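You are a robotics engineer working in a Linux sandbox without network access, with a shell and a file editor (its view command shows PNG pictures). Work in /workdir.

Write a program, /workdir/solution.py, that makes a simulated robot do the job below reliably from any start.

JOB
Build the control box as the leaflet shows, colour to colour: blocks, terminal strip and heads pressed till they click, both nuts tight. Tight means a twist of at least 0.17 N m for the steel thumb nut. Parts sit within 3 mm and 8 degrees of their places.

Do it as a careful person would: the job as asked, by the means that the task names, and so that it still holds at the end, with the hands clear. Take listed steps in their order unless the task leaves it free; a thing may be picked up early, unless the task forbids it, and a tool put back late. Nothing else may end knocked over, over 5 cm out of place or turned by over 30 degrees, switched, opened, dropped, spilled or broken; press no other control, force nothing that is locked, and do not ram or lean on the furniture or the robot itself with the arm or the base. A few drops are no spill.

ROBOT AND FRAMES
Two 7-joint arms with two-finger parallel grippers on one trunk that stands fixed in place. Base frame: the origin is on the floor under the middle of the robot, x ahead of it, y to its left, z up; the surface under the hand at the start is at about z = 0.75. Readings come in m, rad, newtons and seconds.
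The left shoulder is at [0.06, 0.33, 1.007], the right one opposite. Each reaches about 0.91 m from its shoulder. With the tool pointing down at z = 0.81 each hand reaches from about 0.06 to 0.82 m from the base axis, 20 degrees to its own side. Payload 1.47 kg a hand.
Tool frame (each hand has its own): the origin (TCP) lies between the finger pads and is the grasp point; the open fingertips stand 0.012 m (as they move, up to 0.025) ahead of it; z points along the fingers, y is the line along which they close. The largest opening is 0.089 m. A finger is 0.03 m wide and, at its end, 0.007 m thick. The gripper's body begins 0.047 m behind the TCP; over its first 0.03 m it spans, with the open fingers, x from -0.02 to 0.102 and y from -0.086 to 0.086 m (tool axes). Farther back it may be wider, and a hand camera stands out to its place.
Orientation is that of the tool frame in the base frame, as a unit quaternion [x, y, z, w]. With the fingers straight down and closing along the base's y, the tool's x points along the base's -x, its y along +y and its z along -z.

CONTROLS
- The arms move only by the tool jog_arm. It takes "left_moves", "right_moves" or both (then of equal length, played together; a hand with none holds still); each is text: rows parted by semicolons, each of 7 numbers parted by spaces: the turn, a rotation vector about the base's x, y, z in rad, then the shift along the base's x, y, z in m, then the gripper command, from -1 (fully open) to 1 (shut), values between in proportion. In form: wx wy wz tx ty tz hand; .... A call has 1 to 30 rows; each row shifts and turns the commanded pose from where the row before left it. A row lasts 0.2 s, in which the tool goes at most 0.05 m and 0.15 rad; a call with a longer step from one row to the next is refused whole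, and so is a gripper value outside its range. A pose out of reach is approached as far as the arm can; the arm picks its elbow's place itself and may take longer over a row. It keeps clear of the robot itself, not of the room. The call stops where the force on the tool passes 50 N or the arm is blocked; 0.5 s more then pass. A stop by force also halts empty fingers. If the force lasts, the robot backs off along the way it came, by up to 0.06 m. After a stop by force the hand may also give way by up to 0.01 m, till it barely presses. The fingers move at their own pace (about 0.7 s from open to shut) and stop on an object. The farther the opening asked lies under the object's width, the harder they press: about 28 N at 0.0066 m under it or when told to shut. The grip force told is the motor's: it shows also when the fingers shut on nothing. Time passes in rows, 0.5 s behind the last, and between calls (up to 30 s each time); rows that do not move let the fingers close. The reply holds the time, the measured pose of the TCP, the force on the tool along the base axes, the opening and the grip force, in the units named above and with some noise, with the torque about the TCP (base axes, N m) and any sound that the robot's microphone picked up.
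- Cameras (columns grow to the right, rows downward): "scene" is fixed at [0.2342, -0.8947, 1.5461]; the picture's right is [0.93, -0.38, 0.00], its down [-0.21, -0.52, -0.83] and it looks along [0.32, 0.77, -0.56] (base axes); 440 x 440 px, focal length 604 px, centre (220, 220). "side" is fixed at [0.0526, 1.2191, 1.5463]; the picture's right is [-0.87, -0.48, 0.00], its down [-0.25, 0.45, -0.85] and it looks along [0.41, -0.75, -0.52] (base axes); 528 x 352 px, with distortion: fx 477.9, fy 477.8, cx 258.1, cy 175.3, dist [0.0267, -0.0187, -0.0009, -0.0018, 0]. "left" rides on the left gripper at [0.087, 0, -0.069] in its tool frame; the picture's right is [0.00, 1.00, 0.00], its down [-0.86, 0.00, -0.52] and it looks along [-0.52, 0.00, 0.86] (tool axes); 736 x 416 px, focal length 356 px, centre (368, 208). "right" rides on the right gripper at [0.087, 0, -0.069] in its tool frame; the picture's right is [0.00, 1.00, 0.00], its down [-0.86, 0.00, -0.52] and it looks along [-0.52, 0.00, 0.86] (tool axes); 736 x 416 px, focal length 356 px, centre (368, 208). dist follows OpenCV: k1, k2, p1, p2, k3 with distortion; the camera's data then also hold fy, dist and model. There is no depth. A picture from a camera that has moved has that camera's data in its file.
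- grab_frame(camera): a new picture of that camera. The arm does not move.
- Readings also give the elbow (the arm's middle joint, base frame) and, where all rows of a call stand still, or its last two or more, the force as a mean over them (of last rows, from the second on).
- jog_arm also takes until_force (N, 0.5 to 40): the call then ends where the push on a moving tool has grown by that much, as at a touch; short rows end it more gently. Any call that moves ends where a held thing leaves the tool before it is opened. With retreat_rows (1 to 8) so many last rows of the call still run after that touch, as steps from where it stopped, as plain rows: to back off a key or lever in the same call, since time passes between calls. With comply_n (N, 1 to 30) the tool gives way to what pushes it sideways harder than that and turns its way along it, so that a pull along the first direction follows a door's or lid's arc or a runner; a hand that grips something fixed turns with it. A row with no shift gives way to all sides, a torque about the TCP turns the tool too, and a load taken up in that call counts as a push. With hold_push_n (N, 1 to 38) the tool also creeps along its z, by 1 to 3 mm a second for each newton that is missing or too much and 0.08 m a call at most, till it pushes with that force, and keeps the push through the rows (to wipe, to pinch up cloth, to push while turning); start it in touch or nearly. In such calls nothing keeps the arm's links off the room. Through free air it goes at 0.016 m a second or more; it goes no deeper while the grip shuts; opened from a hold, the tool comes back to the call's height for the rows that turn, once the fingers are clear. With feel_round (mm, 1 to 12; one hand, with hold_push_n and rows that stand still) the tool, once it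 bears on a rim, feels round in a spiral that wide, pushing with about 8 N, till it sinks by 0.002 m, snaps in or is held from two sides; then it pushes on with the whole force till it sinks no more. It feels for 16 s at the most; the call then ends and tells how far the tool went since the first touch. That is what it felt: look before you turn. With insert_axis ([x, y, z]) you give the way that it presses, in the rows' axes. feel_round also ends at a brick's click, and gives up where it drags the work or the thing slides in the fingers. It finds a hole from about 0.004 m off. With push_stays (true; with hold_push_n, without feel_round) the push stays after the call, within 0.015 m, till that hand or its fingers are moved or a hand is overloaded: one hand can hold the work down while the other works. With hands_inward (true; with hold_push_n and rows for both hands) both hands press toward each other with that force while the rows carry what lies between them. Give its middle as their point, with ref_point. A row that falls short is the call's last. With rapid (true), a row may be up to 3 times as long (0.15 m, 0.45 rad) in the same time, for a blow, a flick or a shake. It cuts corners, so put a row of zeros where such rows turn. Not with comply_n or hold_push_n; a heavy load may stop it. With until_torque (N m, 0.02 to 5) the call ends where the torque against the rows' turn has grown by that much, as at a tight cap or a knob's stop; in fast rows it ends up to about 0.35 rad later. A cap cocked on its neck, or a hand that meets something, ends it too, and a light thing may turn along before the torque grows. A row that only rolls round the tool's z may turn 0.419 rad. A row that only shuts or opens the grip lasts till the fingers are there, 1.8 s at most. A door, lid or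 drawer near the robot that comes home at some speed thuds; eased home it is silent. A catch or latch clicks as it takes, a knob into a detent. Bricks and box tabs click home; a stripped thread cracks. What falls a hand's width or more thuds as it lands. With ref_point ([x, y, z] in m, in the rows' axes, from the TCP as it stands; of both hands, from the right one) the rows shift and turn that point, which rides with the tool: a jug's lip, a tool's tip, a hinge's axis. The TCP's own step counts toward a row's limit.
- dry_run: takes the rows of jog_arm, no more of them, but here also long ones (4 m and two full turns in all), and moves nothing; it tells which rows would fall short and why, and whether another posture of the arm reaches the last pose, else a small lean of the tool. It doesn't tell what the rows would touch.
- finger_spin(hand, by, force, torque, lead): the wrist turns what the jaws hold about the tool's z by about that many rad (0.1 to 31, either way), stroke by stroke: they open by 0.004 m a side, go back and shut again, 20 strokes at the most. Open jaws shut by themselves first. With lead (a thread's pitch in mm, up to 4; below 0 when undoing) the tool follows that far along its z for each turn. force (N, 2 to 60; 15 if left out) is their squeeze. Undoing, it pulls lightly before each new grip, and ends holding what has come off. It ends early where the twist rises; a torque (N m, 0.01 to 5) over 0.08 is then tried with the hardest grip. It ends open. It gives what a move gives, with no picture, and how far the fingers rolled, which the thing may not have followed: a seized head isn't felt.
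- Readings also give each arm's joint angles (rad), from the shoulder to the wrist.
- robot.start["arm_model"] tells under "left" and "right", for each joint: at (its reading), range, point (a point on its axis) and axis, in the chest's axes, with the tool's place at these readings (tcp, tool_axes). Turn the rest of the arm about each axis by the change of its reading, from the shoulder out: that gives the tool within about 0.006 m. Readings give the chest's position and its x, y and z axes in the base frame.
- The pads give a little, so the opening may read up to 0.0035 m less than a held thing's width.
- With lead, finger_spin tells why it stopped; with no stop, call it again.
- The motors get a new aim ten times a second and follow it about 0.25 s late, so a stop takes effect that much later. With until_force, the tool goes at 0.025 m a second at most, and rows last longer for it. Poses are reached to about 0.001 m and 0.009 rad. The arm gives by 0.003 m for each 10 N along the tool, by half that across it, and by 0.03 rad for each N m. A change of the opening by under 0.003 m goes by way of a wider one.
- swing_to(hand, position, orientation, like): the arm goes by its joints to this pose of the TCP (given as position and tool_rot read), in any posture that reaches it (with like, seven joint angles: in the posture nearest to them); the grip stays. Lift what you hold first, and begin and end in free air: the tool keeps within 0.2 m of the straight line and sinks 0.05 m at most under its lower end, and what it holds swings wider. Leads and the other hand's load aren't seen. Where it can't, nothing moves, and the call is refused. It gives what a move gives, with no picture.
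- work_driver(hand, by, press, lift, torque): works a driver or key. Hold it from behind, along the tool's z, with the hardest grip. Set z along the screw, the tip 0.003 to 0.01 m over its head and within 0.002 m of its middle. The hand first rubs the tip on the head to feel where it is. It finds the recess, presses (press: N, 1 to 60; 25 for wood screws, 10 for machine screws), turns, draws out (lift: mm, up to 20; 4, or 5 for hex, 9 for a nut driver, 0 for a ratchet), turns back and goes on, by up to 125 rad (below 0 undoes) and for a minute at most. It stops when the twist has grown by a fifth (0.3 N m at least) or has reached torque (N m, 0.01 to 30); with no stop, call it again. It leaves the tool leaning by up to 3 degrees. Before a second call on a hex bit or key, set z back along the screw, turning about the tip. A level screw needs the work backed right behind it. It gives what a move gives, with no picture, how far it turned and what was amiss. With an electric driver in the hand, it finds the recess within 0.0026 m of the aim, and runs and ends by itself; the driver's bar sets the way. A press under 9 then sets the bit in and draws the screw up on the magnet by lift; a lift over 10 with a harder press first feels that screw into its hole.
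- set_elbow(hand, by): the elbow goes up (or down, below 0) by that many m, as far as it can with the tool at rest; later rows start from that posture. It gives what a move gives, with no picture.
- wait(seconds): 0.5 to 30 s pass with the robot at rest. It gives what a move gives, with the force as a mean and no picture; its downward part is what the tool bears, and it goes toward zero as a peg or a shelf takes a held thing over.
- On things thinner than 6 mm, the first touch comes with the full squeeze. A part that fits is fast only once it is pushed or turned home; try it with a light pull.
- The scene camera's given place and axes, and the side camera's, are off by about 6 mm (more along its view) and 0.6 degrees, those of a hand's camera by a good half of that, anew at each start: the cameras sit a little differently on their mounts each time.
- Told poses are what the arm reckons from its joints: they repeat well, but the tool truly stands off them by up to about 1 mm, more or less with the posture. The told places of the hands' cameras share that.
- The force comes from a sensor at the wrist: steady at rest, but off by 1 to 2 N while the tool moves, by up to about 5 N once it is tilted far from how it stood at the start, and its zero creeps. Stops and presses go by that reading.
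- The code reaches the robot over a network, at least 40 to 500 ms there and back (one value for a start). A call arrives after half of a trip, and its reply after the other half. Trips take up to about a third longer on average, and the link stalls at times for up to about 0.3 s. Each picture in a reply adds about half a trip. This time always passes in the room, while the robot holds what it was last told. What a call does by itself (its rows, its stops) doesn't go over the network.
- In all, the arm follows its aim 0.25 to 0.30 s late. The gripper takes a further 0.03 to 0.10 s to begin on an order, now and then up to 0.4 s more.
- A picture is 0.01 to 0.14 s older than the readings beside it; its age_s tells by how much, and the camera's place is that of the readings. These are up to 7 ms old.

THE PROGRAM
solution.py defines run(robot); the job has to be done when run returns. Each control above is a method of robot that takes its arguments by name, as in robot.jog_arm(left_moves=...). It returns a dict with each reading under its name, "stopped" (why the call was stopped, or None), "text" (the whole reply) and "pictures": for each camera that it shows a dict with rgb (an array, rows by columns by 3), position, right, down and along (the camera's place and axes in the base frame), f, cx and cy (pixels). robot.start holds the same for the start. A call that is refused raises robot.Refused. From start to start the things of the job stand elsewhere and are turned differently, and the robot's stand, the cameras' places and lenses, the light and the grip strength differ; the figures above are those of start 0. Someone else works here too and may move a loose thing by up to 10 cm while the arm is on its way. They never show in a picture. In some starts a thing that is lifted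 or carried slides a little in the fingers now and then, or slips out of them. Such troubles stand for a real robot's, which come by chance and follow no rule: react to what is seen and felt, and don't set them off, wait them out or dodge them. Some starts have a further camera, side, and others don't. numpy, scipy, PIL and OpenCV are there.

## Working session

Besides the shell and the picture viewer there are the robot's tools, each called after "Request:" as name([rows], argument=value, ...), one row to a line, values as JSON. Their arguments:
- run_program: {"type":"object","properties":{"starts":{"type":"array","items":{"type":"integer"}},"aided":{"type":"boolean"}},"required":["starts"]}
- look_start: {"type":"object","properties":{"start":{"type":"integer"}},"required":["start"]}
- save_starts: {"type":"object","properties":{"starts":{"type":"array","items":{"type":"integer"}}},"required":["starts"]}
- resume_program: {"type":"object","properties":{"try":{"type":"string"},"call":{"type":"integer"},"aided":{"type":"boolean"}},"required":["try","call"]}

Start 0 reads:
t: 0.0
left_position: [0.4114, 0.2127, 1.0415]
left_tool_rot: [-0.001, 1.0, 0.0, 0.001]
left_ft_force: [0.0, 0.0, 0.0]
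left_torque: [0.0, 0.0, 0.0]
left_finger_gap: 0.0889
left_finger_force: 0.2
left_joint angles: [1.45, -0.648, -0.855, 2.168, -0.476, 1.447, -2.37]
left_elbow: [0.0812, 0.483, 1.2608]
right_position: [0.3819, -0.0879, 1.0912]
right_tool_rot: [0.0, 1.0, 0.0, 0.001]
right_ft_force: [0.0, 0.0, 0.0]
right_torque: [0.0, 0.0, 0.0]
right_finger_gap: 0.0889
right_finger_force: 0.0
right_joint angles: [0.81, -0.258, -0.141, 1.951, -0.037, 1.445, -2.463]
right_elbow: [0.048, -0.353, 1.3041]
chest position: [-0.0001, -0.0002, 1.0072]
chest axes: [[1.0, 0.0, 0.0], [0.0, 1.0, 0.0], [0.0, 0.0, 1.0]]
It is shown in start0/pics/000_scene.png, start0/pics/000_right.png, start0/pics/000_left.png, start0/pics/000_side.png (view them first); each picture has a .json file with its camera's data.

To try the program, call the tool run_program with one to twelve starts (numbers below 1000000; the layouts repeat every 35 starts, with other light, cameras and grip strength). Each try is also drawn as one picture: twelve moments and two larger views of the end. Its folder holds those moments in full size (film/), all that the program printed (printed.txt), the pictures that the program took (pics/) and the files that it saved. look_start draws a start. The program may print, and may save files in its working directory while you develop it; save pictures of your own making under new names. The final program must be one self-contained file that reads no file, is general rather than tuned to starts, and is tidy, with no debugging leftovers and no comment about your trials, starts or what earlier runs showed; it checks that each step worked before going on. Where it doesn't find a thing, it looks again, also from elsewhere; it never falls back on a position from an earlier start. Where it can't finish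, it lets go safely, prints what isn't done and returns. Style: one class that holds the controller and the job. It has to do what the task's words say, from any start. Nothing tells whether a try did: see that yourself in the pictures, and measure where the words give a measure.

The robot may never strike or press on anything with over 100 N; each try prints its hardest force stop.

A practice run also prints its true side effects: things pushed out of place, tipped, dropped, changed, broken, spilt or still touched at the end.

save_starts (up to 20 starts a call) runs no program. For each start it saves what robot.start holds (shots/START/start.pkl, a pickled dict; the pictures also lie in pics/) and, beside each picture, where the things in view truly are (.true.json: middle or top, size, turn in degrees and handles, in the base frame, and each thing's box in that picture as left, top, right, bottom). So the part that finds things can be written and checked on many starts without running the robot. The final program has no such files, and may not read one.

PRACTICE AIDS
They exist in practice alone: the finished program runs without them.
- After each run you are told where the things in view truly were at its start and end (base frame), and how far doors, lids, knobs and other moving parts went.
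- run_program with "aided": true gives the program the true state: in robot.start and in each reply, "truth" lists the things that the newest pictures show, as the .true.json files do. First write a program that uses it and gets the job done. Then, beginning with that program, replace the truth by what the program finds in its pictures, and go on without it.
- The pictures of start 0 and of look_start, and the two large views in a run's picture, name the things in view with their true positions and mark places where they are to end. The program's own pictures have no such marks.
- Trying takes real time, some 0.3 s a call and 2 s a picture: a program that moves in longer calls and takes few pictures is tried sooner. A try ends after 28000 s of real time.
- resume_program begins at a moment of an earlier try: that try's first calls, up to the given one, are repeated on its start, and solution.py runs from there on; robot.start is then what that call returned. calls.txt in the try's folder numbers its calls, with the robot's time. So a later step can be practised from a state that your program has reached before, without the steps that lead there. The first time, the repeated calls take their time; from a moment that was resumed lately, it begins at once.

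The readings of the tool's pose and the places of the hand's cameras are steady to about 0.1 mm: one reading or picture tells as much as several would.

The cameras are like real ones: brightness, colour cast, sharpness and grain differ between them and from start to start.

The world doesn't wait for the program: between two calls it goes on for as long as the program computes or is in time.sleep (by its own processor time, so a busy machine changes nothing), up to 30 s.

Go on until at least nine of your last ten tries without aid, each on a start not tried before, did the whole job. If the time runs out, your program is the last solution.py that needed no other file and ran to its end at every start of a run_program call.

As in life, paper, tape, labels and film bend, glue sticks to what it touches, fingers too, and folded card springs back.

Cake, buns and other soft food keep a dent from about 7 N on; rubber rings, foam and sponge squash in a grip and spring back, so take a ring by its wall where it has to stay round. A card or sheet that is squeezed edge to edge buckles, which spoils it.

```bash
cd /workdir && ls -laR . | head -50 && cat start0/pics/*.json; nproc; free -g; python3 -c "import cv2, scipy, numpy; print(cv2.__version__, scipy.__version__, numpy.__version__)"; python3 --version
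```

```text
.:
total 16
drwxr-xr-x  4 agent agent 4096 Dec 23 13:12 .
drwxr-xr-x 22 root  root  4096 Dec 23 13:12 ..
drwxr-xr-x  2 agent agent 4096 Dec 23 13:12 pics
drwxr-xr-x  3 agent agent 4096 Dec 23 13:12 start0

./pics:
total 8
drwxr-xr-x 2 agent agent 4096 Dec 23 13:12 .
drwxr-xr-x 4 agent agent 4096 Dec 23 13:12 ..

./start0:
total 12
drwxr-xr-x 3 agent agent 4096 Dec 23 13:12 .
drwxr-xr-x 4 agent agent 4096 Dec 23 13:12 ..
drwxr-xr-x 2 agent agent 4096 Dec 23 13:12 pics

./start0/pics:
total 1376
drwxr-xr-x 2 agent agent   4096 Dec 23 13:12 .
drwxr-xr-x 3 agent agent   4096 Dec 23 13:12 ..
-rw-r--r-- 1 agent agent    193 Jan  1  1970 000_left.json
-rw-r--r-- 1 agent agent 396347 Jan  1  1970 000_left.png
-rw-r--r-- 1 agent agent    194 Jan  1  1970 000_right.json
-rw-r--r-- 1 agent agent 445767 Jan  1  1970 000_right.png
-rw-r--r-- 1 agent agent    197 Jan  1  1970 000_scene.json
-rw-r--r-- 1 agent agent 266565 Jan  1  1970 000_scene.png
-rw-r--r-- 1 agent agent    279 Jan  1  1970 000_side.json
-rw-r--r-- 1 agent agent 268164 Jan  1  1970 000_side.png
{"position": [0.3241, 0.2126, 1.1106], "right": [-0.0015, 1.0, -0.0009], "down": [0.8546, 0.0017, 0.5193], "along": [0.5193, 0.0, -0.8546], "f": 356.0, "cx": 368.0, "cy": 208.0, "age_s": 0.094}{"position": [0.295, -0.0875, 1.161], "right": [-0.0011, 1.0, 0.0002], "down": [0.8549, 0.0009, 0.5188], "along": [0.5188, 0.0006, -0.8549], "f": 356.0, "cx": 368.0, "cy": 208.0, "age_s": 0.092}{"position": [0.2342, -0.8947, 1.5461], "right": [0.9251, -0.3798, 0.0], "down": [-0.2118, -0.5159, -0.83], "along": [0.3152, 0.7678, -0.5577], "f": 604.4, "cx": 220.0, "cy": 220.0, "age_s": 0.102}{"position": [0.0526, 1.2191, 1.5463], "right": [-0.8748, -0.4844, 0.0], "down": [-0.2513, 0.4539, -0.8549], "along": [0.4141, -0.7479, -0.5188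], "f": 477.9, "cx": 258.1, "cy": 175.3, "fy": 477.8, "dist": [0.0267, -0.0187, -0.0009, -0.0018, 0], "model": "radial", "age_s": 0.112}2
               total        used        free      shared  buff/cache   available
Mem:               3           0           3           0           0           3
Swap:              0           0           0
4.12.0 1.16.1 2.3.5
Python 3.13.15
```

View /workdir/start0/pics/000_scene.png

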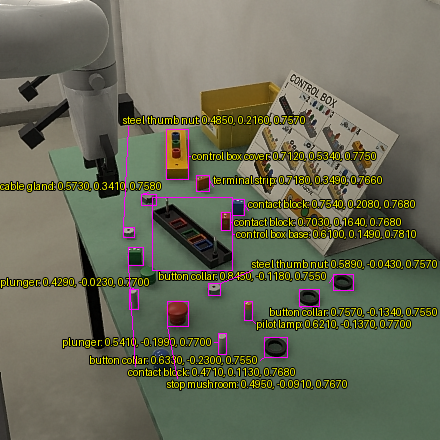

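View /workdir/start0/pics/000_right.png

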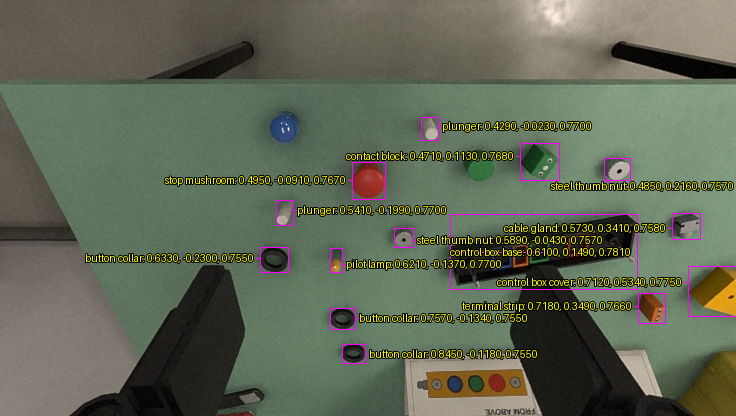

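View /workdir/start0/pics/000_left.png

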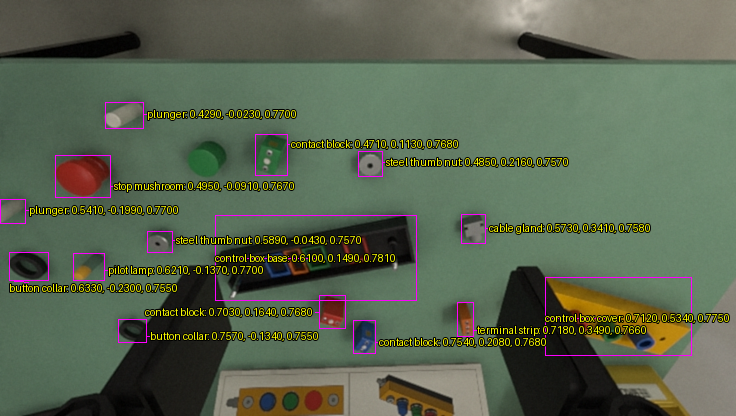

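View /workdir/start0/pics/000_side.png

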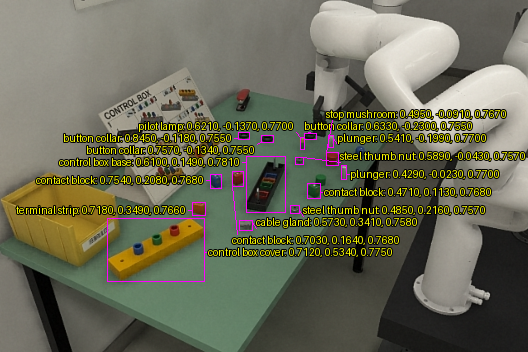

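Request:
save_starts(starts=[0,1,2,3,4,5,6,7,8,9,10,11,12,13,14,15,16,17,18,19])

```text
shots/0: start.pkl, pics/000_scene.true.json, pics/000_right.true.json, pics/000_left.true.json, pics/000_side.true.json
shots/1: start.pkl, pics/000_scene.true.json, pics/000_right.true.json, pics/000_left.true.json, pics/000_side.true.json
shots/2: start.pkl, pics/000_scene.true.json, pics/000_right.true.json, pics/000_left.true.json, pics/000_side.true.json
shots/3: start.pkl, pics/000_scene.true.json, pics/000_right.true.json, pics/000_left.true.json, pics/000_side.true.json
shots/4: start.pkl, pics/000_scene.true.json, pics/000_right.true.json, pics/000_left.true.json, pics/000_side.true.json
shots/5: start.pkl, pics/000_scene.true.json, pics/000_right.true.json, pics/000_left.true.json, pics/000_side.true.json
shots/6: start.pkl, pics/000_scene.true.json, pics/000_right.true.json, pics/000_left.true.json, pics/000_side.true.json
shots/7: start.pkl, pics/000_scene.true.json, pics/000_right.true.json, pics/000_left.true.json, pics/000_side.true.json
shots/8: start.pkl, pics/000_scene.true.json, pics/000_right.true.json, pics/000_left.true.json, pics/000_side.true.json
shots/9: start.pkl, pics/000_scene.true.json, pics/000_right.true.json, pics/000_left.true.json, pics/000_side.true.json
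shots/10: start.pkl, pics/000_scene.true.json, pics/000_right.true.json, pics/000_left.true.json, pics/000_side.true.json
shots/11: start.pkl, pics/000_scene.true.json, pics/000_right.true.json, pics/000_left.true.json, pics/000_side.true.json
shots/12: start.pkl, pics/000_scene.true.json, pics/000_right.true.json, pics/000_left.true.json, pics/000_side.true.json
shots/13: start.pkl, pics/000_scene.true.json, pics/000_right.true.json, pics/000_left.true.json, pics/000_side.true.json
shots/14: start.pkl, pics/000_scene.true.json, pics/000_right.true.json, pics/000_left.true.json, pics/000_side.true.json
shots/15: start.pkl, pics/000_scene.true.json, pics/000_right.true.json, pics/000_left.true.json, pics/000_side.true.json
shots/16: start.pkl, pics/000_scene.true.json, pics/000_right.true.json, pics/000_left.true.json, pics/000_side.true.json
shots/17: start.pkl, pics/000_scene.true.json, pics/000_right.true.json, pics/000_left.true.json, pics/000_side.true.json
shots/18: start.pkl, pics/000_scene.true.json, pics/000_right.true.json, pics/000_left.true.json, pics/000_side.true.json
shots/19: start.pkl, pics/000_scene.true.json, pics/000_right.true.json, pics/000_left.true.json, pics/000_side.true.json
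```

```bash
cd /workdir && ls -R shots/0; cat shots/0/pics/000_scene.true.json; python3 -c "
import pickle
d=pickle.load(open('shots/0/start.pkl','rb'))
for k,v in d.items():
    if k=='pictures':
        for c,p in v.items(): print(c,{a:(b if a!='rgb' else b.shape) for a,b in p.items()})
    else: print(k,v)
"
```

```text
shots/0:
pics
start.pkl

shots/0/pics:
000_left.json
000_left.png
000_left.true.json
000_right.json
000_right.png
000_right.true.json
000_scene.json
000_scene.png
000_scene.true.json
000_side.json
000_side.png
000_side.true.json
{"time_s": 0.0, "things": [{"name": "control box base", "centre": [0.61, 0.149, 0.781], "size": [0.24, 0.058, 0.063], "yaw": -77.0, "tilt": 0, "foot_top_z": [0.75, 0.813], "box": [152, 197, 232, 270]}, {"name": "cable gland", "centre": [0.573, 0.341, 0.758], "size": [0.033, 0.022, 0.016], "yaw": 18.0, "tilt": 0, "foot_top_z": [0.75, 0.766], "box": [141, 194, 156, 205]}, {"name": "control box cover", "centre": [0.712, 0.534, 0.775], "size": [0.24, 0.058, 0.05], "yaw": 72.0, "tilt": 0, "foot_top_z": [0.75, 0.8], "box": [166, 129, 188, 179]}, {"name": "button collar", "centre": [0.757, -0.134, 0.755], "size": [0.04, 0.04, 0.01], "yaw": -125.0, "tilt": 0, "foot_top_z": [0.75, 0.76], "box": [299, 289, 319, 306]}, {"name": "plunger", "centre": [0.541, -0.199, 0.77], "size": [0.014, 0.014, 0.04], "yaw": 59.0, "tilt": 0, "foot_top_z": [0.75, 0.79], "box": [218, 333, 226, 354]}, {"name": "button collar", "centre": [0.845, -0.118, 0.755], "size": [0.04, 0.04, 0.01], "yaw": -17.0, "tilt": 0, "foot_top_z": [0.75, 0.76], "box": [333, 274, 353, 290]}, {"name": "plunger", "centre": [0.429, -0.023, 0.77], "size": [0.014, 0.014, 0.04], "yaw": 137.0, "tilt": 0, "foot_top_z": [0.75, 0.79], "box": [129, 289, 138, 309]}, {"name": "button collar",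 "centre": [0.633, -0.23, 0.755], "size": [0.04, 0.04, 0.01], "yaw": -132.0, "tilt": 0, "foot_top_z": [0.75, 0.76], "box": [264, 337, 287, 357]}, {"name": "pilot lamp", "centre": [0.621, -0.137, 0.77], "size": [0.014, 0.014, 0.04], "yaw": 174.0, "tilt": 0, "foot_top_z": [0.75, 0.79], "box": [244, 301, 252, 320]}, {"name": "contact block", "centre": [0.703, 0.164, 0.768], "size": [0.02, 0.028, 0.036], "yaw": 158.0, "tilt": 0, "foot_top_z": [0.75, 0.786], "box": [221, 212, 230, 230]}, {"name": "contact block", "centre": [0.471, 0.113, 0.768], "size": [0.02, 0.028, 0.036], "yaw": 69.0, "tilt": 0, "foot_top_z": [0.75, 0.786], "box": [128, 247, 143, 265]}, {"name": "contact block", "centre": [0.754, 0.208, 0.768], "size": [0.02, 0.028, 0.036], "yaw": -116.0, "tilt": 0, "foot_top_z": [0.75, 0.786], "box": [232, 199, 244, 215]}, {"name": "terminal strip", "centre": [0.718, 0.349, 0.766], "size": [0.014, 0.032, 0.032], "yaw": 101.0, "tilt": 0, "foot_top_z": [0.75, 0.782], "box": [196, 175, 209, 191]}, {"name": "steel thumb nut", "centre": [0.485, 0.216, 0.757], "size": [0.024, 0.024, 0.015], "yaw": -161.0, "tilt": 0, "foot_top_z": [0.75, 0.765], "box": [123, 227, 134, 237]}, {"name": "steel thumb nut", "centre": [0.589, -0.043, 0.757], "size": [0.024, 0.024, 0.015], "yaw": 30.0, "tilt": 0, "foot_top_z": [0.75, 0.765], "box": [208, 283, 220, 295]}, {"name": "stop mushroom", "centre": [0.495, -0.091, 0.767], "size": [0.04, 0.04, 0.034], "yaw": 85.0, "tilt": 0, "foot_top_z": [0.75, 0.784], "box": [167, 301, 188, 326]}]}stopped None
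text t: 0.0
left_position: [0.4114, 0.2127, 1.0415]
left_tool_rot: [-0.001, 1.0, 0.0, 0.001]
left_ft_force: [0.0, 0.0, 0.0]
left_torque: [0.0, 0.0, 0.0]
left_finger_gap: 0.0889
left_finger_force: 0.2
left_joint angles: [1.45, -0.648, -0.855, 2.168, -0.476, 1.447, -2.37]
left_elbow: [0.0812, 0.483, 1.2608]
right_position: [0.3819, -0.0879, 1.0912]
right_tool_rot: [0.0, 1.0, 0.0, 0.001]
right_ft_force: [0.0, 0.0, 0.0]
right_torque: [0.0, 0.0, 0.0]
right_finger_gap: 0.0889
right_finger_force: 0.0
right_joint angles: [0.81, -0.258, -0.141, 1.951, -0.037, 1.445, -2.463]
right_elbow: [0.048, -0.353, 1.3041]
chest position: [-0.0001, -0.0002, 1.0072]
chest axes: [[1.0, 0.0, 0.0], [0.0, 1.0, 0.0], [0.0, 0.0, 1.0]]
t 0.0
left_position [0.4114, 0.2127, 1.0415]
left_tool_rot [-0.001, 1.0, 0.0, 0.001]
left_ft_force [0.0, 0.0, 0.0]
left_torque [0.0, 0.0, 0.0]
left_finger_gap 0.0889
left_finger_force 0.2
left_joint angles [1.45, -0.648, -0.855, 2.168, -0.476, 1.447, -2.37]
left_elbow [0.0812, 0.483, 1.2608]
right_position [0.3819, -0.0879, 1.0912]
right_tool_rot [0.0, 1.0, 0.0, 0.001]
right_ft_force [0.0, 0.0, 0.0]
right_torque [0.0, 0.0, 0.0]
right_finger_gap 0.0889
right_finger_force 0.0
right_joint angles [0.81, -0.258, -0.141, 1.951, -0.037, 1.445, -2.463]
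right_elbow [0.048, -0.353, 1.3041]
chest position [-0.0001, -0.0002, 1.0072]
chest axes [[1.0, 0.0, 0.0], [0.0, 1.0, 0.0], [0.0, 0.0, 1.0]]
scene {'position': array([ 0.2342, -0.8947,  1.5461]), 'right': array([ 0.9251, -0.3798,  0.    ]), 'down': array([-0.2118, -0.5159, -0.83  ]), 'along': array([ 0.3152,  0.7678, -0.5577]), 'f': 604.4, 'cx': 220.0, 'cy': 220.0, 'age_s': 0.102, 'rgb': (440, 440, 3)}
right {'position': array([ 0.295 , -0.0875,  1.161 ]), 'right': array([-1.1e-03,  1.0e+00,  2.0e-04]), 'down': array([0.8549, 0.0009, 0.5188]), 'along': array([ 5.188e-01,  6.000e-04, -8.549e-01]), 'f': 356.0, 'cx': 368.0, 'cy': 208.0, 'age_s': 0.092, 'rgb': (416, 736, 3)}
left {'position': array([0.3241, 0.2126, 1.1106]), 'right': array([-1.5e-03,  1.0e+00, -9.0e-04]), 'down': array([0.8546, 0.0017, 0.5193]), 'along': array([ 0.5193,  0.    , -0.8546]), 'f': 356.0, 'cx': 368.0, 'cy': 208.0, 'age_s': 0.094, 'rgb': (416, 736, 3)}
side {'position': array([0.0526, 1.2191, 1.5463]), 'right': array([-0.8748, -0.4844,  0.    ]), 'down': array([-0.2513,  0.4539, -0.8549]), 'along': array([ 0.4141, -0.7479, -0.5188]), 'f': 477.9, 'cx': 258.1, 'cy': 175.3, 'fy': 477.8, 'dist': array([ 0.0267, -0.0187, -0.0009, -0.0018,  0.    ]), 'model': 'radial', 'age_s': 0.112, 'rgb': (352, 528, 3)}
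arm_model {'left': {'at': [1.45037, -0.64734, -0.85573, 2.16805, -0.47735, 1.44688, -2.37033], 'range': [[-3.05433, 3.05433], [-2.02458, 2.05949], [-3.05433, 3.05433], [-0.05236, 3.15905], [-3.05433, 3.05433], [-1.65806, 3.10669], [-3.05433, 3.05433]], 'point': [[0.06, 0.33, 0.0], [0.06, 0.33, 0.0], [0.0388, 0.5054, 0.2337], [0.0814, 0.4829, 0.2545], [0.3562, 0.2659, 0.2812], [0.3562, 0.2659, 0.2812], [0.4109, 0.2129, 0.1843]], 'axis': [[0.0, 0.0, -1.0], [0.9928, 0.1201, 0.0], [0.0724, -0.5987, -0.7977], [0.5786, 0.6767, -0.4553], [-0.7125, 0.6911, 0.1217], [0.6963, 0.7177, 0.0008], [-0.002, 0.0008, 1.0]], 'slides': [False, False, False, False, False, False, False], 'tcp': [0.4112, 0.2128, 0.0345], 'tool_axes': [[-1.0, -0.0009, -0.002], [-0.0009, 1.0, -0.0008], [0.002, -0.0008, -1.0]]}, 'right': {'at': [0.81036, -0.25796, -0.14102, 1.95075, -0.0363, 1.44513, -2.46353], 'range': [[-3.05433, 3.05433], [-2.02458, 2.05949], [-3.05433, 3.05433], [-0.05236, 3.15905], [-3.05433, 3.05433], [-1.65806, 3.10669], [-3.05433, 3.05433]], 'point': [[0.06, -0.33, 0.0], [0.06, -0.33, 0.0], [0.0085, -0.3841, 0.2833], [0.0485, -0.3528, 0.2966], [0.3223, -0.1357, 0.3309], [0.3223, -0.1357, 0.3309], [0.3816, -0.0879, 0.234]], 'axis': [[0.0, 0.0, 1.0], [-0.7245, 0.6893, 0.0], [-0.1758, -0.1848, 0.9669], [-0.6236, 0.7809, 0.0358], [0.7726, 0.6227, -0.1242], [-0.6275, 0.7786, -0.0002], [0.001, 0.0006, -1.0]], 'slides': [False, False, False, False, False, False, False], 'tcp': [0.3818, -0.0879, 0.0842], 'tool_axes': [[-1.0, -0.0003, -0.001], [-0.0003, 1.0, 0.0006], [0.001, 0.0006, -1.0]]}}
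```

Request:
save_starts(starts=[20,21,22,23,24,25,26,27,28,29,30,31,32,33,34])

```text
shots/20: start.pkl, pics/000_scene.true.json, pics/000_right.true.json, pics/000_left.true.json, pics/000_side.true.json
shots/21: start.pkl, pics/000_scene.true.json, pics/000_right.true.json, pics/000_left.true.json, pics/000_side.true.json
shots/22: start.pkl, pics/000_scene.true.json, pics/000_right.true.json, pics/000_left.true.json, pics/000_side.true.json
shots/23: start.pkl, pics/000_scene.true.json, pics/000_right.true.json, pics/000_left.true.json, pics/000_side.true.json
shots/24: start.pkl, pics/000_scene.true.json, pics/000_right.true.json, pics/000_left.true.json, pics/000_side.true.json
shots/25: start.pkl, pics/000_scene.true.json, pics/000_right.true.json, pics/000_left.true.json, pics/000_side.true.json
shots/26: start.pkl, pics/000_scene.true.json, pics/000_right.true.json, pics/000_left.true.json, pics/000_side.true.json
shots/27: start.pkl, pics/000_scene.true.json, pics/000_right.true.json, pics/000_left.true.json, pics/000_side.true.json
shots/28: start.pkl, pics/000_scene.true.json, pics/000_right.true.json, pics/000_left.true.json, pics/000_side.true.json
shots/29: start.pkl, pics/000_scene.true.json, pics/000_right.true.json, pics/000_left.true.json, pics/000_side.true.json
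shots/30: start.pkl, pics/000_scene.true.json, pics/000_right.true.json, pics/000_left.true.json, pics/000_side.true.json
shots/31: start.pkl, pics/000_scene.true.json, pics/000_right.true.json, pics/000_left.true.json, pics/000_side.true.json
shots/32: start.pkl, pics/000_scene.true.json, pics/000_right.true.json, pics/000_left.true.json, pics/000_side.true.json
shots/33: start.pkl, pics/000_scene.true.json, pics/000_right.true.json, pics/000_left.true.json, pics/000_side.true.json
shots/34: start.pkl, pics/000_scene.true.json, pics/000_right.true.json, pics/000_left.true.json, pics/000_side.true.json
```

```bash
cd /workdir && cat > tr.py <<'E'
import json,glob,pickle
import numpy as np
def truth(s):
    out=[]
    for f in sorted(glob.glob(f'shots/{s}/pics/*.true.json')):
        for t in json.load(open(f))['things']:
            if not any(o['name']==t['name'] and o['centre']==t['centre'] for o in out): out.append(t)
    return out
if __name__=='__main__':
  for s in range(35):
    T=truth(s)
    d=pickle.load(open(f'shots/{s}/start.pkl','rb'))
    print('---',s,len(T),d['left_position'],d['right_position'],d['chest position'],'side' in d)
    if s<4:
      for t in T: print('  ',{k:v for k,v in t.items() if k!='box'})
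    else:
      for t in T:
        if 'box' in t['name']: print('  ',t['name'],t['centre'],t['size'],t['yaw'],t['foot_top_z'])
E
python3 tr.py
```

```text
--- 0 16 [0.4114, 0.2127, 1.0415] [0.3819, -0.0879, 1.0912] [-0.0001, -0.0002, 1.0072] False
   {'name': 'control box base', 'centre': [0.61, 0.149, 0.781], 'size': [0.24, 0.058, 0.063], 'yaw': -77.0, 'tilt': 0, 'foot_top_z': [0.75, 0.813]}
   {'name': 'cable gland', 'centre': [0.573, 0.341, 0.758], 'size': [0.033, 0.022, 0.016], 'yaw': 18.0, 'tilt': 0, 'foot_top_z': [0.75, 0.766]}
   {'name': 'control box cover', 'centre': [0.712, 0.534, 0.775], 'size': [0.24, 0.058, 0.05], 'yaw': 72.0, 'tilt': 0, 'foot_top_z': [0.75, 0.8]}
   {'name': 'button collar', 'centre': [0.757, -0.134, 0.755], 'size': [0.04, 0.04, 0.01], 'yaw': -125.0, 'tilt': 0, 'foot_top_z': [0.75, 0.76]}
   {'name': 'plunger', 'centre': [0.541, -0.199, 0.77], 'size': [0.014, 0.014, 0.04], 'yaw': 59.0, 'tilt': 0, 'foot_top_z': [0.75, 0.79]}
   {'name': 'button collar', 'centre': [0.845, -0.118, 0.755], 'size': [0.04, 0.04, 0.01], 'yaw': -17.0, 'tilt': 0, 'foot_top_z': [0.75, 0.76]}
   {'name': 'plunger', 'centre': [0.429, -0.023, 0.77], 'size': [0.014, 0.014, 0.04], 'yaw': 137.0, 'tilt': 0, 'foot_top_z': [0.75, 0.79]}
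   {'name': 'button collar', 'centre': [0.633, -0.23, 0.755], 'size': [0.04, 0.04, 0.01], 'yaw': -132.0, 'tilt': 0, 'foot_top_z': [0.75, 0.76]}
   {'name': 'pilot lamp', 'centre': [0.621, -0.137, 0.77], 'size': [0.014, 0.014, 0.04], 'yaw': 174.0, 'tilt': 0, 'foot_top_z': [0.75, 0.79]}
   {'name': 'contact block', 'centre': [0.703, 0.164, 0.768], 'size': [0.02, 0.028, 0.036], 'yaw': 158.0, 'tilt': 0, 'foot_top_z': [0.75, 0.786]}
   {'name': 'contact block', 'centre': [0.471, 0.113, 0.768], 'size': [0.02, 0.028, 0.036], 'yaw': 69.0, 'tilt': 0, 'foot_top_z': [0.75, 0.786]}
   {'name': 'contact block', 'centre': [0.754, 0.208, 0.768], 'size': [0.02, 0.028, 0.036], 'yaw': -116.0, 'tilt': 0, 'foot_top_z': [0.75, 0.786]}
   {'name': 'terminal strip', 'centre': [0.718, 0.349, 0.766], 'size': [0.014, 0.032, 0.032], 'yaw': 101.0, 'tilt': 0, 'foot_top_z': [0.75, 0.782]}
   {'name': 'steel thumb nut', 'centre': [0.485, 0.216, 0.757], 'size': [0.024, 0.024, 0.015], 'yaw': -161.0, 'tilt': 0, 'foot_top_z': [0.75, 0.765]}
   {'name': 'steel thumb nut', 'centre': [0.589, -0.043, 0.757], 'size': [0.024, 0.024, 0.015], 'yaw': 30.0, 'tilt': 0, 'foot_top_z': [0.75, 0.765]}
   {'name': 'stop mushroom', 'centre': [0.495, -0.091, 0.767], 'size': [0.04, 0.04, 0.034], 'yaw': 85.0, 'tilt': 0, 'foot_top_z': [0.75, 0.784]}
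--- 1 16 [0.5491, 0.3406, 1.0317] [0.4823, -0.1242, 1.0064] [0.0, -0.0001, 1.0071] False
   {'name': 'control box base', 'centre': [0.73, 0.28, 0.781], 'size': [0.24, 0.058, 0.063], 'yaw': 14.0, 'tilt': 0, 'foot_top_z': [0.75, 0.813]}
   {'name': 'cable gland', 'centre': [0.53, 0.475, 0.758], 'size': [0.033, 0.022, 0.016], 'yaw': -170.0, 'tilt': 0, 'foot_top_z': [0.75, 0.766]}
   {'name': 'control box cover', 'centre': [0.734, 0.422, 0.775], 'size': [0.24, 0.058, 0.05], 'yaw': -14.0, 'tilt': 0, 'foot_top_z': [0.75, 0.8]}
   {'name': 'button collar', 'centre': [0.678, -0.069, 0.755], 'size': [0.04, 0.04, 0.01], 'yaw': 20.0, 'tilt': 0, 'foot_top_z': [0.75, 0.76]}
   {'name': 'plunger', 'centre': [0.634, 0.169, 0.77], 'size': [0.014, 0.014, 0.04], 'yaw': -17.0, 'tilt': 0, 'foot_top_z': [0.75, 0.79]}
   {'name': 'button collar', 'centre': [0.642, 0.084, 0.755], 'size': [0.04, 0.04, 0.01], 'yaw': 84.0, 'tilt': 0, 'foot_top_z': [0.75, 0.76]}
   {'name': 'plunger', 'centre': [0.808, -0.29, 0.77], 'size': [0.014, 0.014, 0.04], 'yaw': -124.0, 'tilt': 0, 'foot_top_z': [0.75, 0.79]}
   {'name': 'button collar', 'centre': [0.674, -0.166, 0.755], 'size': [0.04, 0.04, 0.01], 'yaw': 42.0, 'tilt': 0, 'foot_top_z': [0.75, 0.76]}
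   {'name': 'pilot lamp', 'centre': [0.802, 0.049, 0.77], 'size': [0.014, 0.014, 0.04], 'yaw': -16.0, 'tilt': 0, 'foot_top_z': [0.75, 0.79]}
   {'name': 'contact block', 'centre': [0.559, 0.34, 0.768], 'size': [0.02, 0.028, 0.036], 'yaw': -75.0, 'tilt': 0, 'foot_top_z': [0.75, 0.786]}
   {'name': 'contact block', 'centre': [0.812, 0.128, 0.768], 'size': [0.02, 0.028, 0.036], 'yaw': 162.0, 'tilt': 0, 'foot_top_z': [0.75, 0.786]}
   {'name': 'contact block', 'centre': [0.528, 0.408, 0.768], 'size': [0.02, 0.028, 0.036], 'yaw': 56.0, 'tilt': 0, 'foot_top_z': [0.75, 0.786]}
   {'name': 'terminal strip', 'centre': [0.53, 0.16, 0.766], 'size': [0.014, 0.032, 0.032], 'yaw': 50.0, 'tilt': 0, 'foot_top_z': [0.75, 0.782]}
   {'name': 'steel thumb nut', 'centre': [0.735, 0.07, 0.757], 'size': [0.024, 0.024, 0.015], 'yaw': 23.0, 'tilt': 0, 'foot_top_z': [0.75, 0.765]}
   {'name': 'steel thumb nut', 'centre': [0.496, 0.207, 0.757], 'size': [0.024, 0.024, 0.015], 'yaw': 12.0, 'tilt': 0, 'foot_top_z': [0.75, 0.765]}
   {'name': 'stop mushroom', 'centre': [0.565, 0.05, 0.767], 'size': [0.04, 0.04, 0.034], 'yaw': -7.0, 'tilt': 0, 'foot_top_z': [0.75, 0.784]}
--- 2 16 [0.3903, 0.0343, 1.0696] [0.4076, -0.3062, 1.0522] [0.0, 0.0001, 1.0069] False
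   {'name': 'control box base', 'centre': [0.542, -0.048, 0.781], 'size': [0.24, 0.058, 0.063], 'yaw': 87.0, 'tilt': 0, 'foot_top_z': [0.75, 0.813]}
   {'name': 'cable gland', 'centre': [0.522, 0.109, 0.758], 'size': [0.033, 0.022, 0.016], 'yaw': 76.0, 'tilt': 0, 'foot_top_z': [0.75, 0.766]}
   {'name': 'control box cover', 'centre': [0.567, 0.424, 0.775], 'size': [0.24, 0.058, 0.05], 'yaw': -155.0, 'tilt': 0, 'foot_top_z': [0.75, 0.8]}
   {'name': 'button collar', 'centre': [0.662, -0.298, 0.755], 'size': [0.04, 0.04, 0.01], 'yaw': -117.0, 'tilt': 0, 'foot_top_z': [0.75, 0.76]}
   {'name': 'plunger', 'centre': [0.404, -0.126, 0.77], 'size': [0.014, 0.014, 0.04], 'yaw': -57.0, 'tilt': 0, 'foot_top_z': [0.75, 0.79]}
   {'name': 'button collar', 'centre': [0.656, -0.112, 0.755], 'size': [0.04, 0.04, 0.01], 'yaw': -163.0, 'tilt': 0, 'foot_top_z': [0.75, 0.76]}
   {'name': 'plunger', 'centre': [0.379, -0.198, 0.77], 'size': [0.014, 0.014, 0.04], 'yaw': 152.0, 'tilt': 0, 'foot_top_z': [0.75, 0.79]}
   {'name': 'button collar', 'centre': [0.449, -0.009, 0.755], 'size': [0.04, 0.04, 0.01], 'yaw': 14.0, 'tilt': 0, 'foot_top_z': [0.75, 0.76]}
   {'name': 'pilot lamp', 'centre': [0.543, -0.256, 0.77], 'size': [0.014, 0.014, 0.04], 'yaw': -71.0, 'tilt': 0, 'foot_top_z': [0.75, 0.79]}
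   {'name': 'contact block', 'centre': [0.598, 0.192, 0.768], 'size': [0.02, 0.028, 0.036], 'yaw': -15.0, 'tilt': 0, 'foot_top_z': [0.75, 0.786]}
   {'name': 'contact block', 'centre': [0.514, 0.252, 0.768], 'size': [0.02, 0.028, 0.036], 'yaw': -148.0, 'tilt': 0, 'foot_top_z': [0.75, 0.786]}
   {'name': 'contact block', 'centre': [0.674, 0.241, 0.768], 'size': [0.02, 0.028, 0.036], 'yaw': -123.0, 'tilt': 0, 'foot_top_z': [0.75, 0.786]}
   {'name': 'terminal strip', 'centre': [0.376, -0.003, 0.766], 'size': [0.014, 0.032, 0.032], 'yaw': 50.0, 'tilt': 0, 'foot_top_z': [0.75, 0.782]}
   {'name': 'steel thumb nut', 'centre': [0.739, -0.161, 0.757], 'size': [0.024, 0.024, 0.015], 'yaw': 125.0, 'tilt': 0, 'foot_top_z': [0.75, 0.765]}
   {'name': 'steel thumb nut', 'centre': [0.432, 0.104, 0.757], 'size': [0.024, 0.024, 0.015], 'yaw': 22.0, 'tilt': 0, 'foot_top_z': [0.75, 0.765]}
   {'name': 'stop mushroom', 'centre': [0.442, -0.31, 0.767], 'size': [0.04, 0.04, 0.034], 'yaw': -11.0, 'tilt': 0, 'foot_top_z': [0.75, 0.784]}
--- 3 16 [0.4958, 0.0907, 1.0598] [0.3963, -0.2393, 1.0397] [-0.0, -0.0, 1.0069] False
   {'name': 'control box base', 'centre': [0.412, -0.157, 0.781], 'size': [0.24, 0.058, 0.063], 'yaw': -99.0, 'tilt': 0, 'foot_top_z': [0.75, 0.813]}
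   {'name': 'cable gland', 'centre': [0.519, 0.143, 0.758], 'size': [0.033, 0.022, 0.016], 'yaw': 2.0, 'tilt': 0, 'foot_top_z': [0.75, 0.766]}
   {'name': 'control box cover', 'centre': [0.673, 0.242, 0.775], 'size': [0.24, 0.058, 0.05], 'yaw': 87.0, 'tilt': 0, 'foot_top_z': [0.75, 0.8]}
   {'name': 'button collar', 'centre': [0.519, -0.26, 0.755], 'size': [0.04, 0.04, 0.01], 'yaw': -165.0, 'tilt': 0, 'foot_top_z': [0.75, 0.76]}
   {'name': 'plunger', 'centre': [0.6, -0.104, 0.77], 'size': [0.014, 0.014, 0.04], 'yaw': 169.0, 'tilt': 0, 'foot_top_z': [0.75, 0.79]}
   {'name': 'button collar', 'centre': [0.508, -0.141, 0.755], 'size': [0.04, 0.04, 0.01], 'yaw': 25.0, 'tilt': 0, 'foot_top_z': [0.75, 0.76]}
   {'name': 'plunger', 'centre': [0.42, 0.029, 0.77], 'size': [0.014, 0.014, 0.04], 'yaw': -8.0, 'tilt': 0, 'foot_top_z': [0.75, 0.79]}
   {'name': 'button collar', 'centre': [0.646, -0.353, 0.755], 'size': [0.04, 0.04, 0.01], 'yaw': -16.0, 'tilt': 0, 'foot_top_z': [0.75, 0.76]}
   {'name': 'pilot lamp', 'centre': [0.603, 0.01, 0.77], 'size': [0.014, 0.014, 0.04], 'yaw': -160.0, 'tilt': 0, 'foot_top_z': [0.75, 0.79]}
   {'name': 'contact block', 'centre': [0.509, -0.076, 0.768], 'size': [0.02, 0.028, 0.036], 'yaw': -91.0, 'tilt': 0, 'foot_top_z': [0.75, 0.786]}
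   {'name': 'contact block', 'centre': [0.418, 0.357, 0.768], 'size': [0.02, 0.028, 0.036], 'yaw': -90.0, 'tilt': 0, 'foot_top_z': [0.75, 0.786]}
   {'name': 'contact block', 'centre': [0.49, 0.259, 0.768], 'size': [0.02, 0.028, 0.036], 'yaw': 87.0, 'tilt': 0, 'foot_top_z': [0.75, 0.786]}
   {'name': 'terminal strip', 'centre': [0.441, 0.266, 0.766], 'size': [0.014, 0.032, 0.032], 'yaw': -50.0, 'tilt': 0, 'foot_top_z': [0.75, 0.782]}
   {'name': 'steel thumb nut', 'centre': [0.558, 0.057, 0.757], 'size': [0.024, 0.024, 0.015], 'yaw': 106.0, 'tilt': 0, 'foot_top_z': [0.75, 0.765]}
   {'name': 'steel thumb nut', 'centre': [0.645, -0.197, 0.757], 'size': [0.024, 0.024, 0.015], 'yaw': -7.0, 'tilt': 0, 'foot_top_z': [0.75, 0.765]}
   {'name': 'stop mushroom', 'centre': [0.67, -0.067, 0.767], 'size': [0.04, 0.04, 0.034], 'yaw': -17.0, 'tilt': 0, 'foot_top_z': [0.75, 0.784]}
--- 4 16 [0.4132, 0.2729, 1.0998] [0.4407, -0.1409, 1.0486] [-0.0001, 0.0001, 1.007] False
   control box base [0.6, 0.141, 0.781] [0.24, 0.058, 0.063] -162.0 [0.75, 0.813]
   control box cover [0.761, 0.372, 0.775] [0.24, 0.058, 0.05] 94.0 [0.75, 0.8]
--- 5 16 [0.408, 0.2183, 1.0891] [0.4314, -0.1683, 1.0267] [0.0002, 0.0003, 1.007] False
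   control box base [0.467, 0.101, 0.781] [0.24, 0.058, 0.063] 92.0 [0.75, 0.813]
   control box cover [0.586, 0.34, 0.775] [0.24, 0.058, 0.05] -101.0 [0.75, 0.8]
--- 6 16 [0.4508, 0.1039, 0.9975] [0.4186, -0.3318, 1.0397] [0.0001, 0.0, 1.007] False
   control box base [0.682, 0.024, 0.781] [0.24, 0.058, 0.063] 86.0 [0.75, 0.813]
   control box cover [0.747, 0.369, 0.775] [0.24, 0.058, 0.05] -79.0 [0.75, 0.8]
--- 7 16 [0.422, 0.328, 1.0277] [0.3879, -0.0574, 1.0473] [-0.0001, -0.0001, 1.0071] False
   control box base [0.4, 0.148, 0.781] [0.24, 0.058, 0.063] -98.0 [0.75, 0.813]
   control box cover [0.73, 0.337, 0.775] [0.24, 0.058, 0.05] -98.0 [0.75, 0.8]
--- 8 16 [0.4931, 0.0304, 1.0015] [0.4448, -0.3188, 1.019] [-0.0, -0.0002, 1.0069] False
   control box base [0.544, -0.104, 0.781] [0.24, 0.058, 0.063] 73.0 [0.75, 0.813]
   control box cover [0.68, 0.171, 0.775] [0.24, 0.058, 0.05] -86.0 [0.75, 0.8]
--- 9 16 [0.443, 0.1342, 1.003] [0.4529, -0.2178, 1.0] [-0.0001, -0.0001, 1.0071] False
   control box base [0.665, -0.028, 0.781] [0.24, 0.058, 0.063] -92.0 [0.75, 0.813]
   control box cover [0.653, 0.376, 0.775] [0.24, 0.058, 0.05] 153.0 [0.75, 0.8]
--- 10 16 [0.3985, 0.3557, 1.0874] [0.3815, -0.0874, 1.0651] [-0.0, -0.0, 1.0071] False
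   control box base [0.626, 0.138, 0.781] [0.24, 0.058, 0.063] -86.0 [0.75, 0.813]
   control box cover [0.786, 0.455, 0.775] [0.24, 0.058, 0.05] 165.0 [0.75, 0.8]
--- 11 16 [0.4588, 0.0602, 0.9955] [0.4945, -0.4418, 0.9915] [-0.0001, -0.0001, 1.007] False
   control box base [0.705, -0.091, 0.781] [0.24, 0.058, 0.063] 116.0 [0.75, 0.813]
   control box cover [0.743, 0.236, 0.775] [0.24, 0.058, 0.05] 90.0 [0.75, 0.8]
--- 12 16 [0.4322, 0.166, 1.0132] [0.4287, -0.1745, 1.0243] [-0.0001, 0.0001, 1.0069] False
   control box base [0.592, -0.016, 0.781] [0.24, 0.058, 0.063] -91.0 [0.75, 0.813]
   control box cover [0.538, 0.336, 0.775] [0.24, 0.058, 0.05] -7.0 [0.75, 0.8]
--- 13 16 [0.3813, 0.088, 1.0838] [0.4156, -0.2033, 1.0923] [0.0002, -0.0, 1.0069] False
   control box base [0.637, -0.045, 0.781] [0.24, 0.058, 0.063] 90.0 [0.75, 0.813]
   control box cover [0.61, 0.43, 0.775] [0.24, 0.058, 0.05] 163.0 [0.75, 0.8]
--- 14 16 [0.5716, 0.3362, 1.0198] [0.4457, -0.1251, 1.0431] [-0.0001, 0.0001, 1.007] False
   control box base [0.565, 0.15, 0.781] [0.24, 0.058, 0.063] -90.0 [0.75, 0.813]
   control box cover [0.521, 0.469, 0.775] [0.24, 0.058, 0.05] 11.0 [0.75, 0.8]
--- 15 16 [0.3908, 0.0322, 1.1002] [0.3872, -0.2538, 1.0751] [-0.0001, 0.0, 1.007] False
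   control box base [0.622, -0.083, 0.781] [0.24, 0.058, 0.063] -1.0 [0.75, 0.813]
   control box cover [0.667, 0.188, 0.775] [0.24, 0.058, 0.05] 90.0 [0.75, 0.8]
--- 16 16 [0.4884, 0.0783, 1.0777] [0.5494, -0.3433, 1.0089] [0.0, -0.0001, 1.0069] False
   control box base [0.443, -0.087, 0.781] [0.24, 0.058, 0.063] 50.0 [0.75, 0.813]
   control box cover [0.594, 0.342, 0.775] [0.24, 0.058, 0.05] -147.0 [0.75, 0.8]
--- 17 16 [0.4968, 0.1964, 0.9925] [0.428, -0.1759, 1.0788] [0.0001, 0.0003, 1.0071] False
   control box base [0.683, 0.032, 0.781] [0.24, 0.058, 0.063] 14.0 [0.75, 0.813]
   control box cover [0.724, 0.369, 0.775] [0.24, 0.058, 0.05] -105.0 [0.75, 0.8]
--- 18 16 [0.3847, 0.071, 1.0586] [0.3857, -0.256, 1.0737] [-0.0001, -0.0002, 1.007] False
   control box base [0.561, -0.003, 0.781] [0.24, 0.058, 0.063] -91.0 [0.75, 0.813]
   control box cover [0.674, 0.191, 0.775] [0.24, 0.058, 0.05] 94.0 [0.75, 0.8]
--- 19 16 [0.401, 0.2311, 1.0812] [0.4259, -0.1804, 1.0777] [0.0, -0.0002, 1.007] False
   control box base [0.639, 0.179, 0.781] [0.24, 0.058, 0.063] -146.0 [0.75, 0.813]
   control box cover [0.702, 0.445, 0.775] [0.24, 0.058, 0.05] 96.0 [0.75, 0.8]
--- 20 16 [0.3821, 0.0817, 1.0905] [0.4536, -0.3062, 1.0187] [0.0001, -0.0001, 1.0069] False
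   control box base [0.519, -0.03, 0.781] [0.24, 0.058, 0.063] -89.0 [0.75, 0.813]
   control box cover [0.453, 0.267, 0.775] [0.24, 0.058, 0.05] 85.0 [0.75, 0.8]
--- 21 16 [0.4377, 0.1503, 0.9975] [0.3686, -0.1327, 1.0808] [-0.0001, 0.0001, 1.0072] False
   control box base [0.539, 0.059, 0.781] [0.24, 0.058, 0.063] -149.0 [0.75, 0.813]
   control box cover [0.695, 0.32, 0.775] [0.24, 0.058, 0.05] -90.0 [0.75, 0.8]
--- 22 16 [0.394, 0.2427, 1.0867] [0.437, -0.1513, 1.0127] [-0.0, 0.0, 1.0069] False
   control box base [0.394, 0.136, 0.781] [0.24, 0.058, 0.063] 178.0 [0.75, 0.813]
   control box cover [0.495, 0.562, 0.775] [0.24, 0.058, 0.05] -169.0 [0.75, 0.8]
--- 23 16 [0.4531, 0.0924, 1.0344] [0.4233, -0.2657, 1.0992] [-0.0001, -0.0, 1.0068] False
   control box base [0.556, 0.016, 0.781] [0.24, 0.058, 0.063] 176.0 [0.75, 0.813]
   control box cover [0.682, 0.241, 0.775] [0.24, 0.058, 0.05] -82.0 [0.75, 0.8]
--- 24 16 [0.4524, 0.2109, 1.019] [0.4349, -0.1589, 1.0085] [0.0001, -0.0001, 1.0069] False
   control box base [0.606, -0.063, 0.781] [0.24, 0.058, 0.063] 30.0 [0.75, 0.813]
   control box cover [0.77, 0.385, 0.775] [0.24, 0.058, 0.05] -1.0 [0.75, 0.8]
--- 25 16 [0.4061, 0.222, 1.0879] [0.3745, -0.1148, 1.0921] [0.0001, -0.0001, 1.0071] False
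   control box base [0.627, 0.15, 0.781] [0.24, 0.058, 0.063] 89.0 [0.75, 0.813]
   control box cover [0.433, 0.446, 0.775] [0.24, 0.058, 0.05] -88.0 [0.75, 0.8]
--- 26 16 [0.4184, 0.1979, 1.0362] [0.4319, -0.1668, 1.012] [0.0001, 0.0001, 1.0069] False
   control box base [0.641, 0.164, 0.781] [0.24, 0.058, 0.063] -94.0 [0.75, 0.813]
   control box cover [0.699, 0.455, 0.775] [0.24, 0.058, 0.05] -88.0 [0.75, 0.8]
--- 27 16 [0.4695, 0.282, 1.0202] [0.4476, -0.1193, 1.0119] [-0.0001, 0.0, 1.0069] False
   control box base [0.521, 0.102, 0.781] [0.24, 0.058, 0.063] -82.0 [0.75, 0.813]
   control box cover [0.662, 0.435, 0.775] [0.24, 0.058, 0.05] -117.0 [0.75, 0.8]
--- 28 16 [0.3876, 0.058, 1.0729] [0.3904, -0.249, 1.0659] [0.0001, -0.0, 1.0071] False
   control box base [0.565, -0.023, 0.781] [0.24, 0.058, 0.063] 86.0 [0.75, 0.813]
   control box cover [0.466, 0.382, 0.775] [0.24, 0.058, 0.05] -114.0 [0.75, 0.8]
--- 29 16 [0.3775, 0.1036, 1.0694] [0.45, -0.2737, 1.0072] [-0.0, 0.0, 1.0072] False
   control box base [0.305, 0.072, 0.781] [0.24, 0.058, 0.063] 103.0 [0.75, 0.813]
   control box cover [0.411, 0.404, 0.775] [0.24, 0.058, 0.05] 175.0 [0.75, 0.8]
--- 30 16 [0.4575, 0.3261, 1.0236] [0.4579, -0.0614, 1.0017] [0.0002, -0.0, 1.0069] False
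   control box base [0.532, 0.096, 0.781] [0.24, 0.058, 0.063] 90.0 [0.75, 0.813]
   control box cover [0.669, 0.382, 0.775] [0.24, 0.058, 0.05] 179.0 [0.75, 0.8]
--- 31 16 [0.4322, 0.1651, 1.0502] [0.4057, -0.2221, 1.0428] [-0.0002, 0.0, 1.007] False
   control box base [0.66, 0.079, 0.781] [0.24, 0.058, 0.063] 11.0 [0.75, 0.813]
   control box cover [0.783, 0.281, 0.775] [0.24, 0.058, 0.05] -109.0 [0.75, 0.8]
--- 32 16 [0.4184, 0.1983, 1.0209] [0.4213, -0.1905, 1.0064] [0.0, -0.0001, 1.007] False
   control box base [0.561, 0.068, 0.781] [0.24, 0.058, 0.063] -87.0 [0.75, 0.813]
   control box cover [0.687, 0.353, 0.775] [0.24, 0.058, 0.05] 103.0 [0.75, 0.8]
--- 33 16 [0.383, 0.08, 1.0613] [0.3702, -0.3376, 1.0869] [-0.0003, 0.0, 1.007] False
   control box base [0.579, -0.051, 0.781] [0.24, 0.058, 0.063] -145.0 [0.75, 0.813]
   control box cover [0.655, 0.388, 0.775] [0.24, 0.058, 0.05] 104.0 [0.75, 0.8]
--- 34 16 [0.4408, 0.1402, 1.0002] [0.3928, -0.2446, 1.0789] [-0.0001, -0.0001, 1.0071] False
   control box base [0.609, -0.017, 0.781] [0.24, 0.058, 0.063] -162.0 [0.75, 0.813]
   control box cover [0.616, 0.374, 0.775] [0.24, 0.058, 0.05] 34.0 [0.75, 0.8]
```

```bash
cd /workdir && python3 -c "
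from PIL import Image
W=Image.new('RGB',(440*4,440*3))
for s in range(12):
    W.paste(Image.open(f'shots/{s}/pics/000_scene.png'),(440*(s%4),440*(s//4)))
W.save('/tmp/m.png')
"
```

```text
(no output)
```

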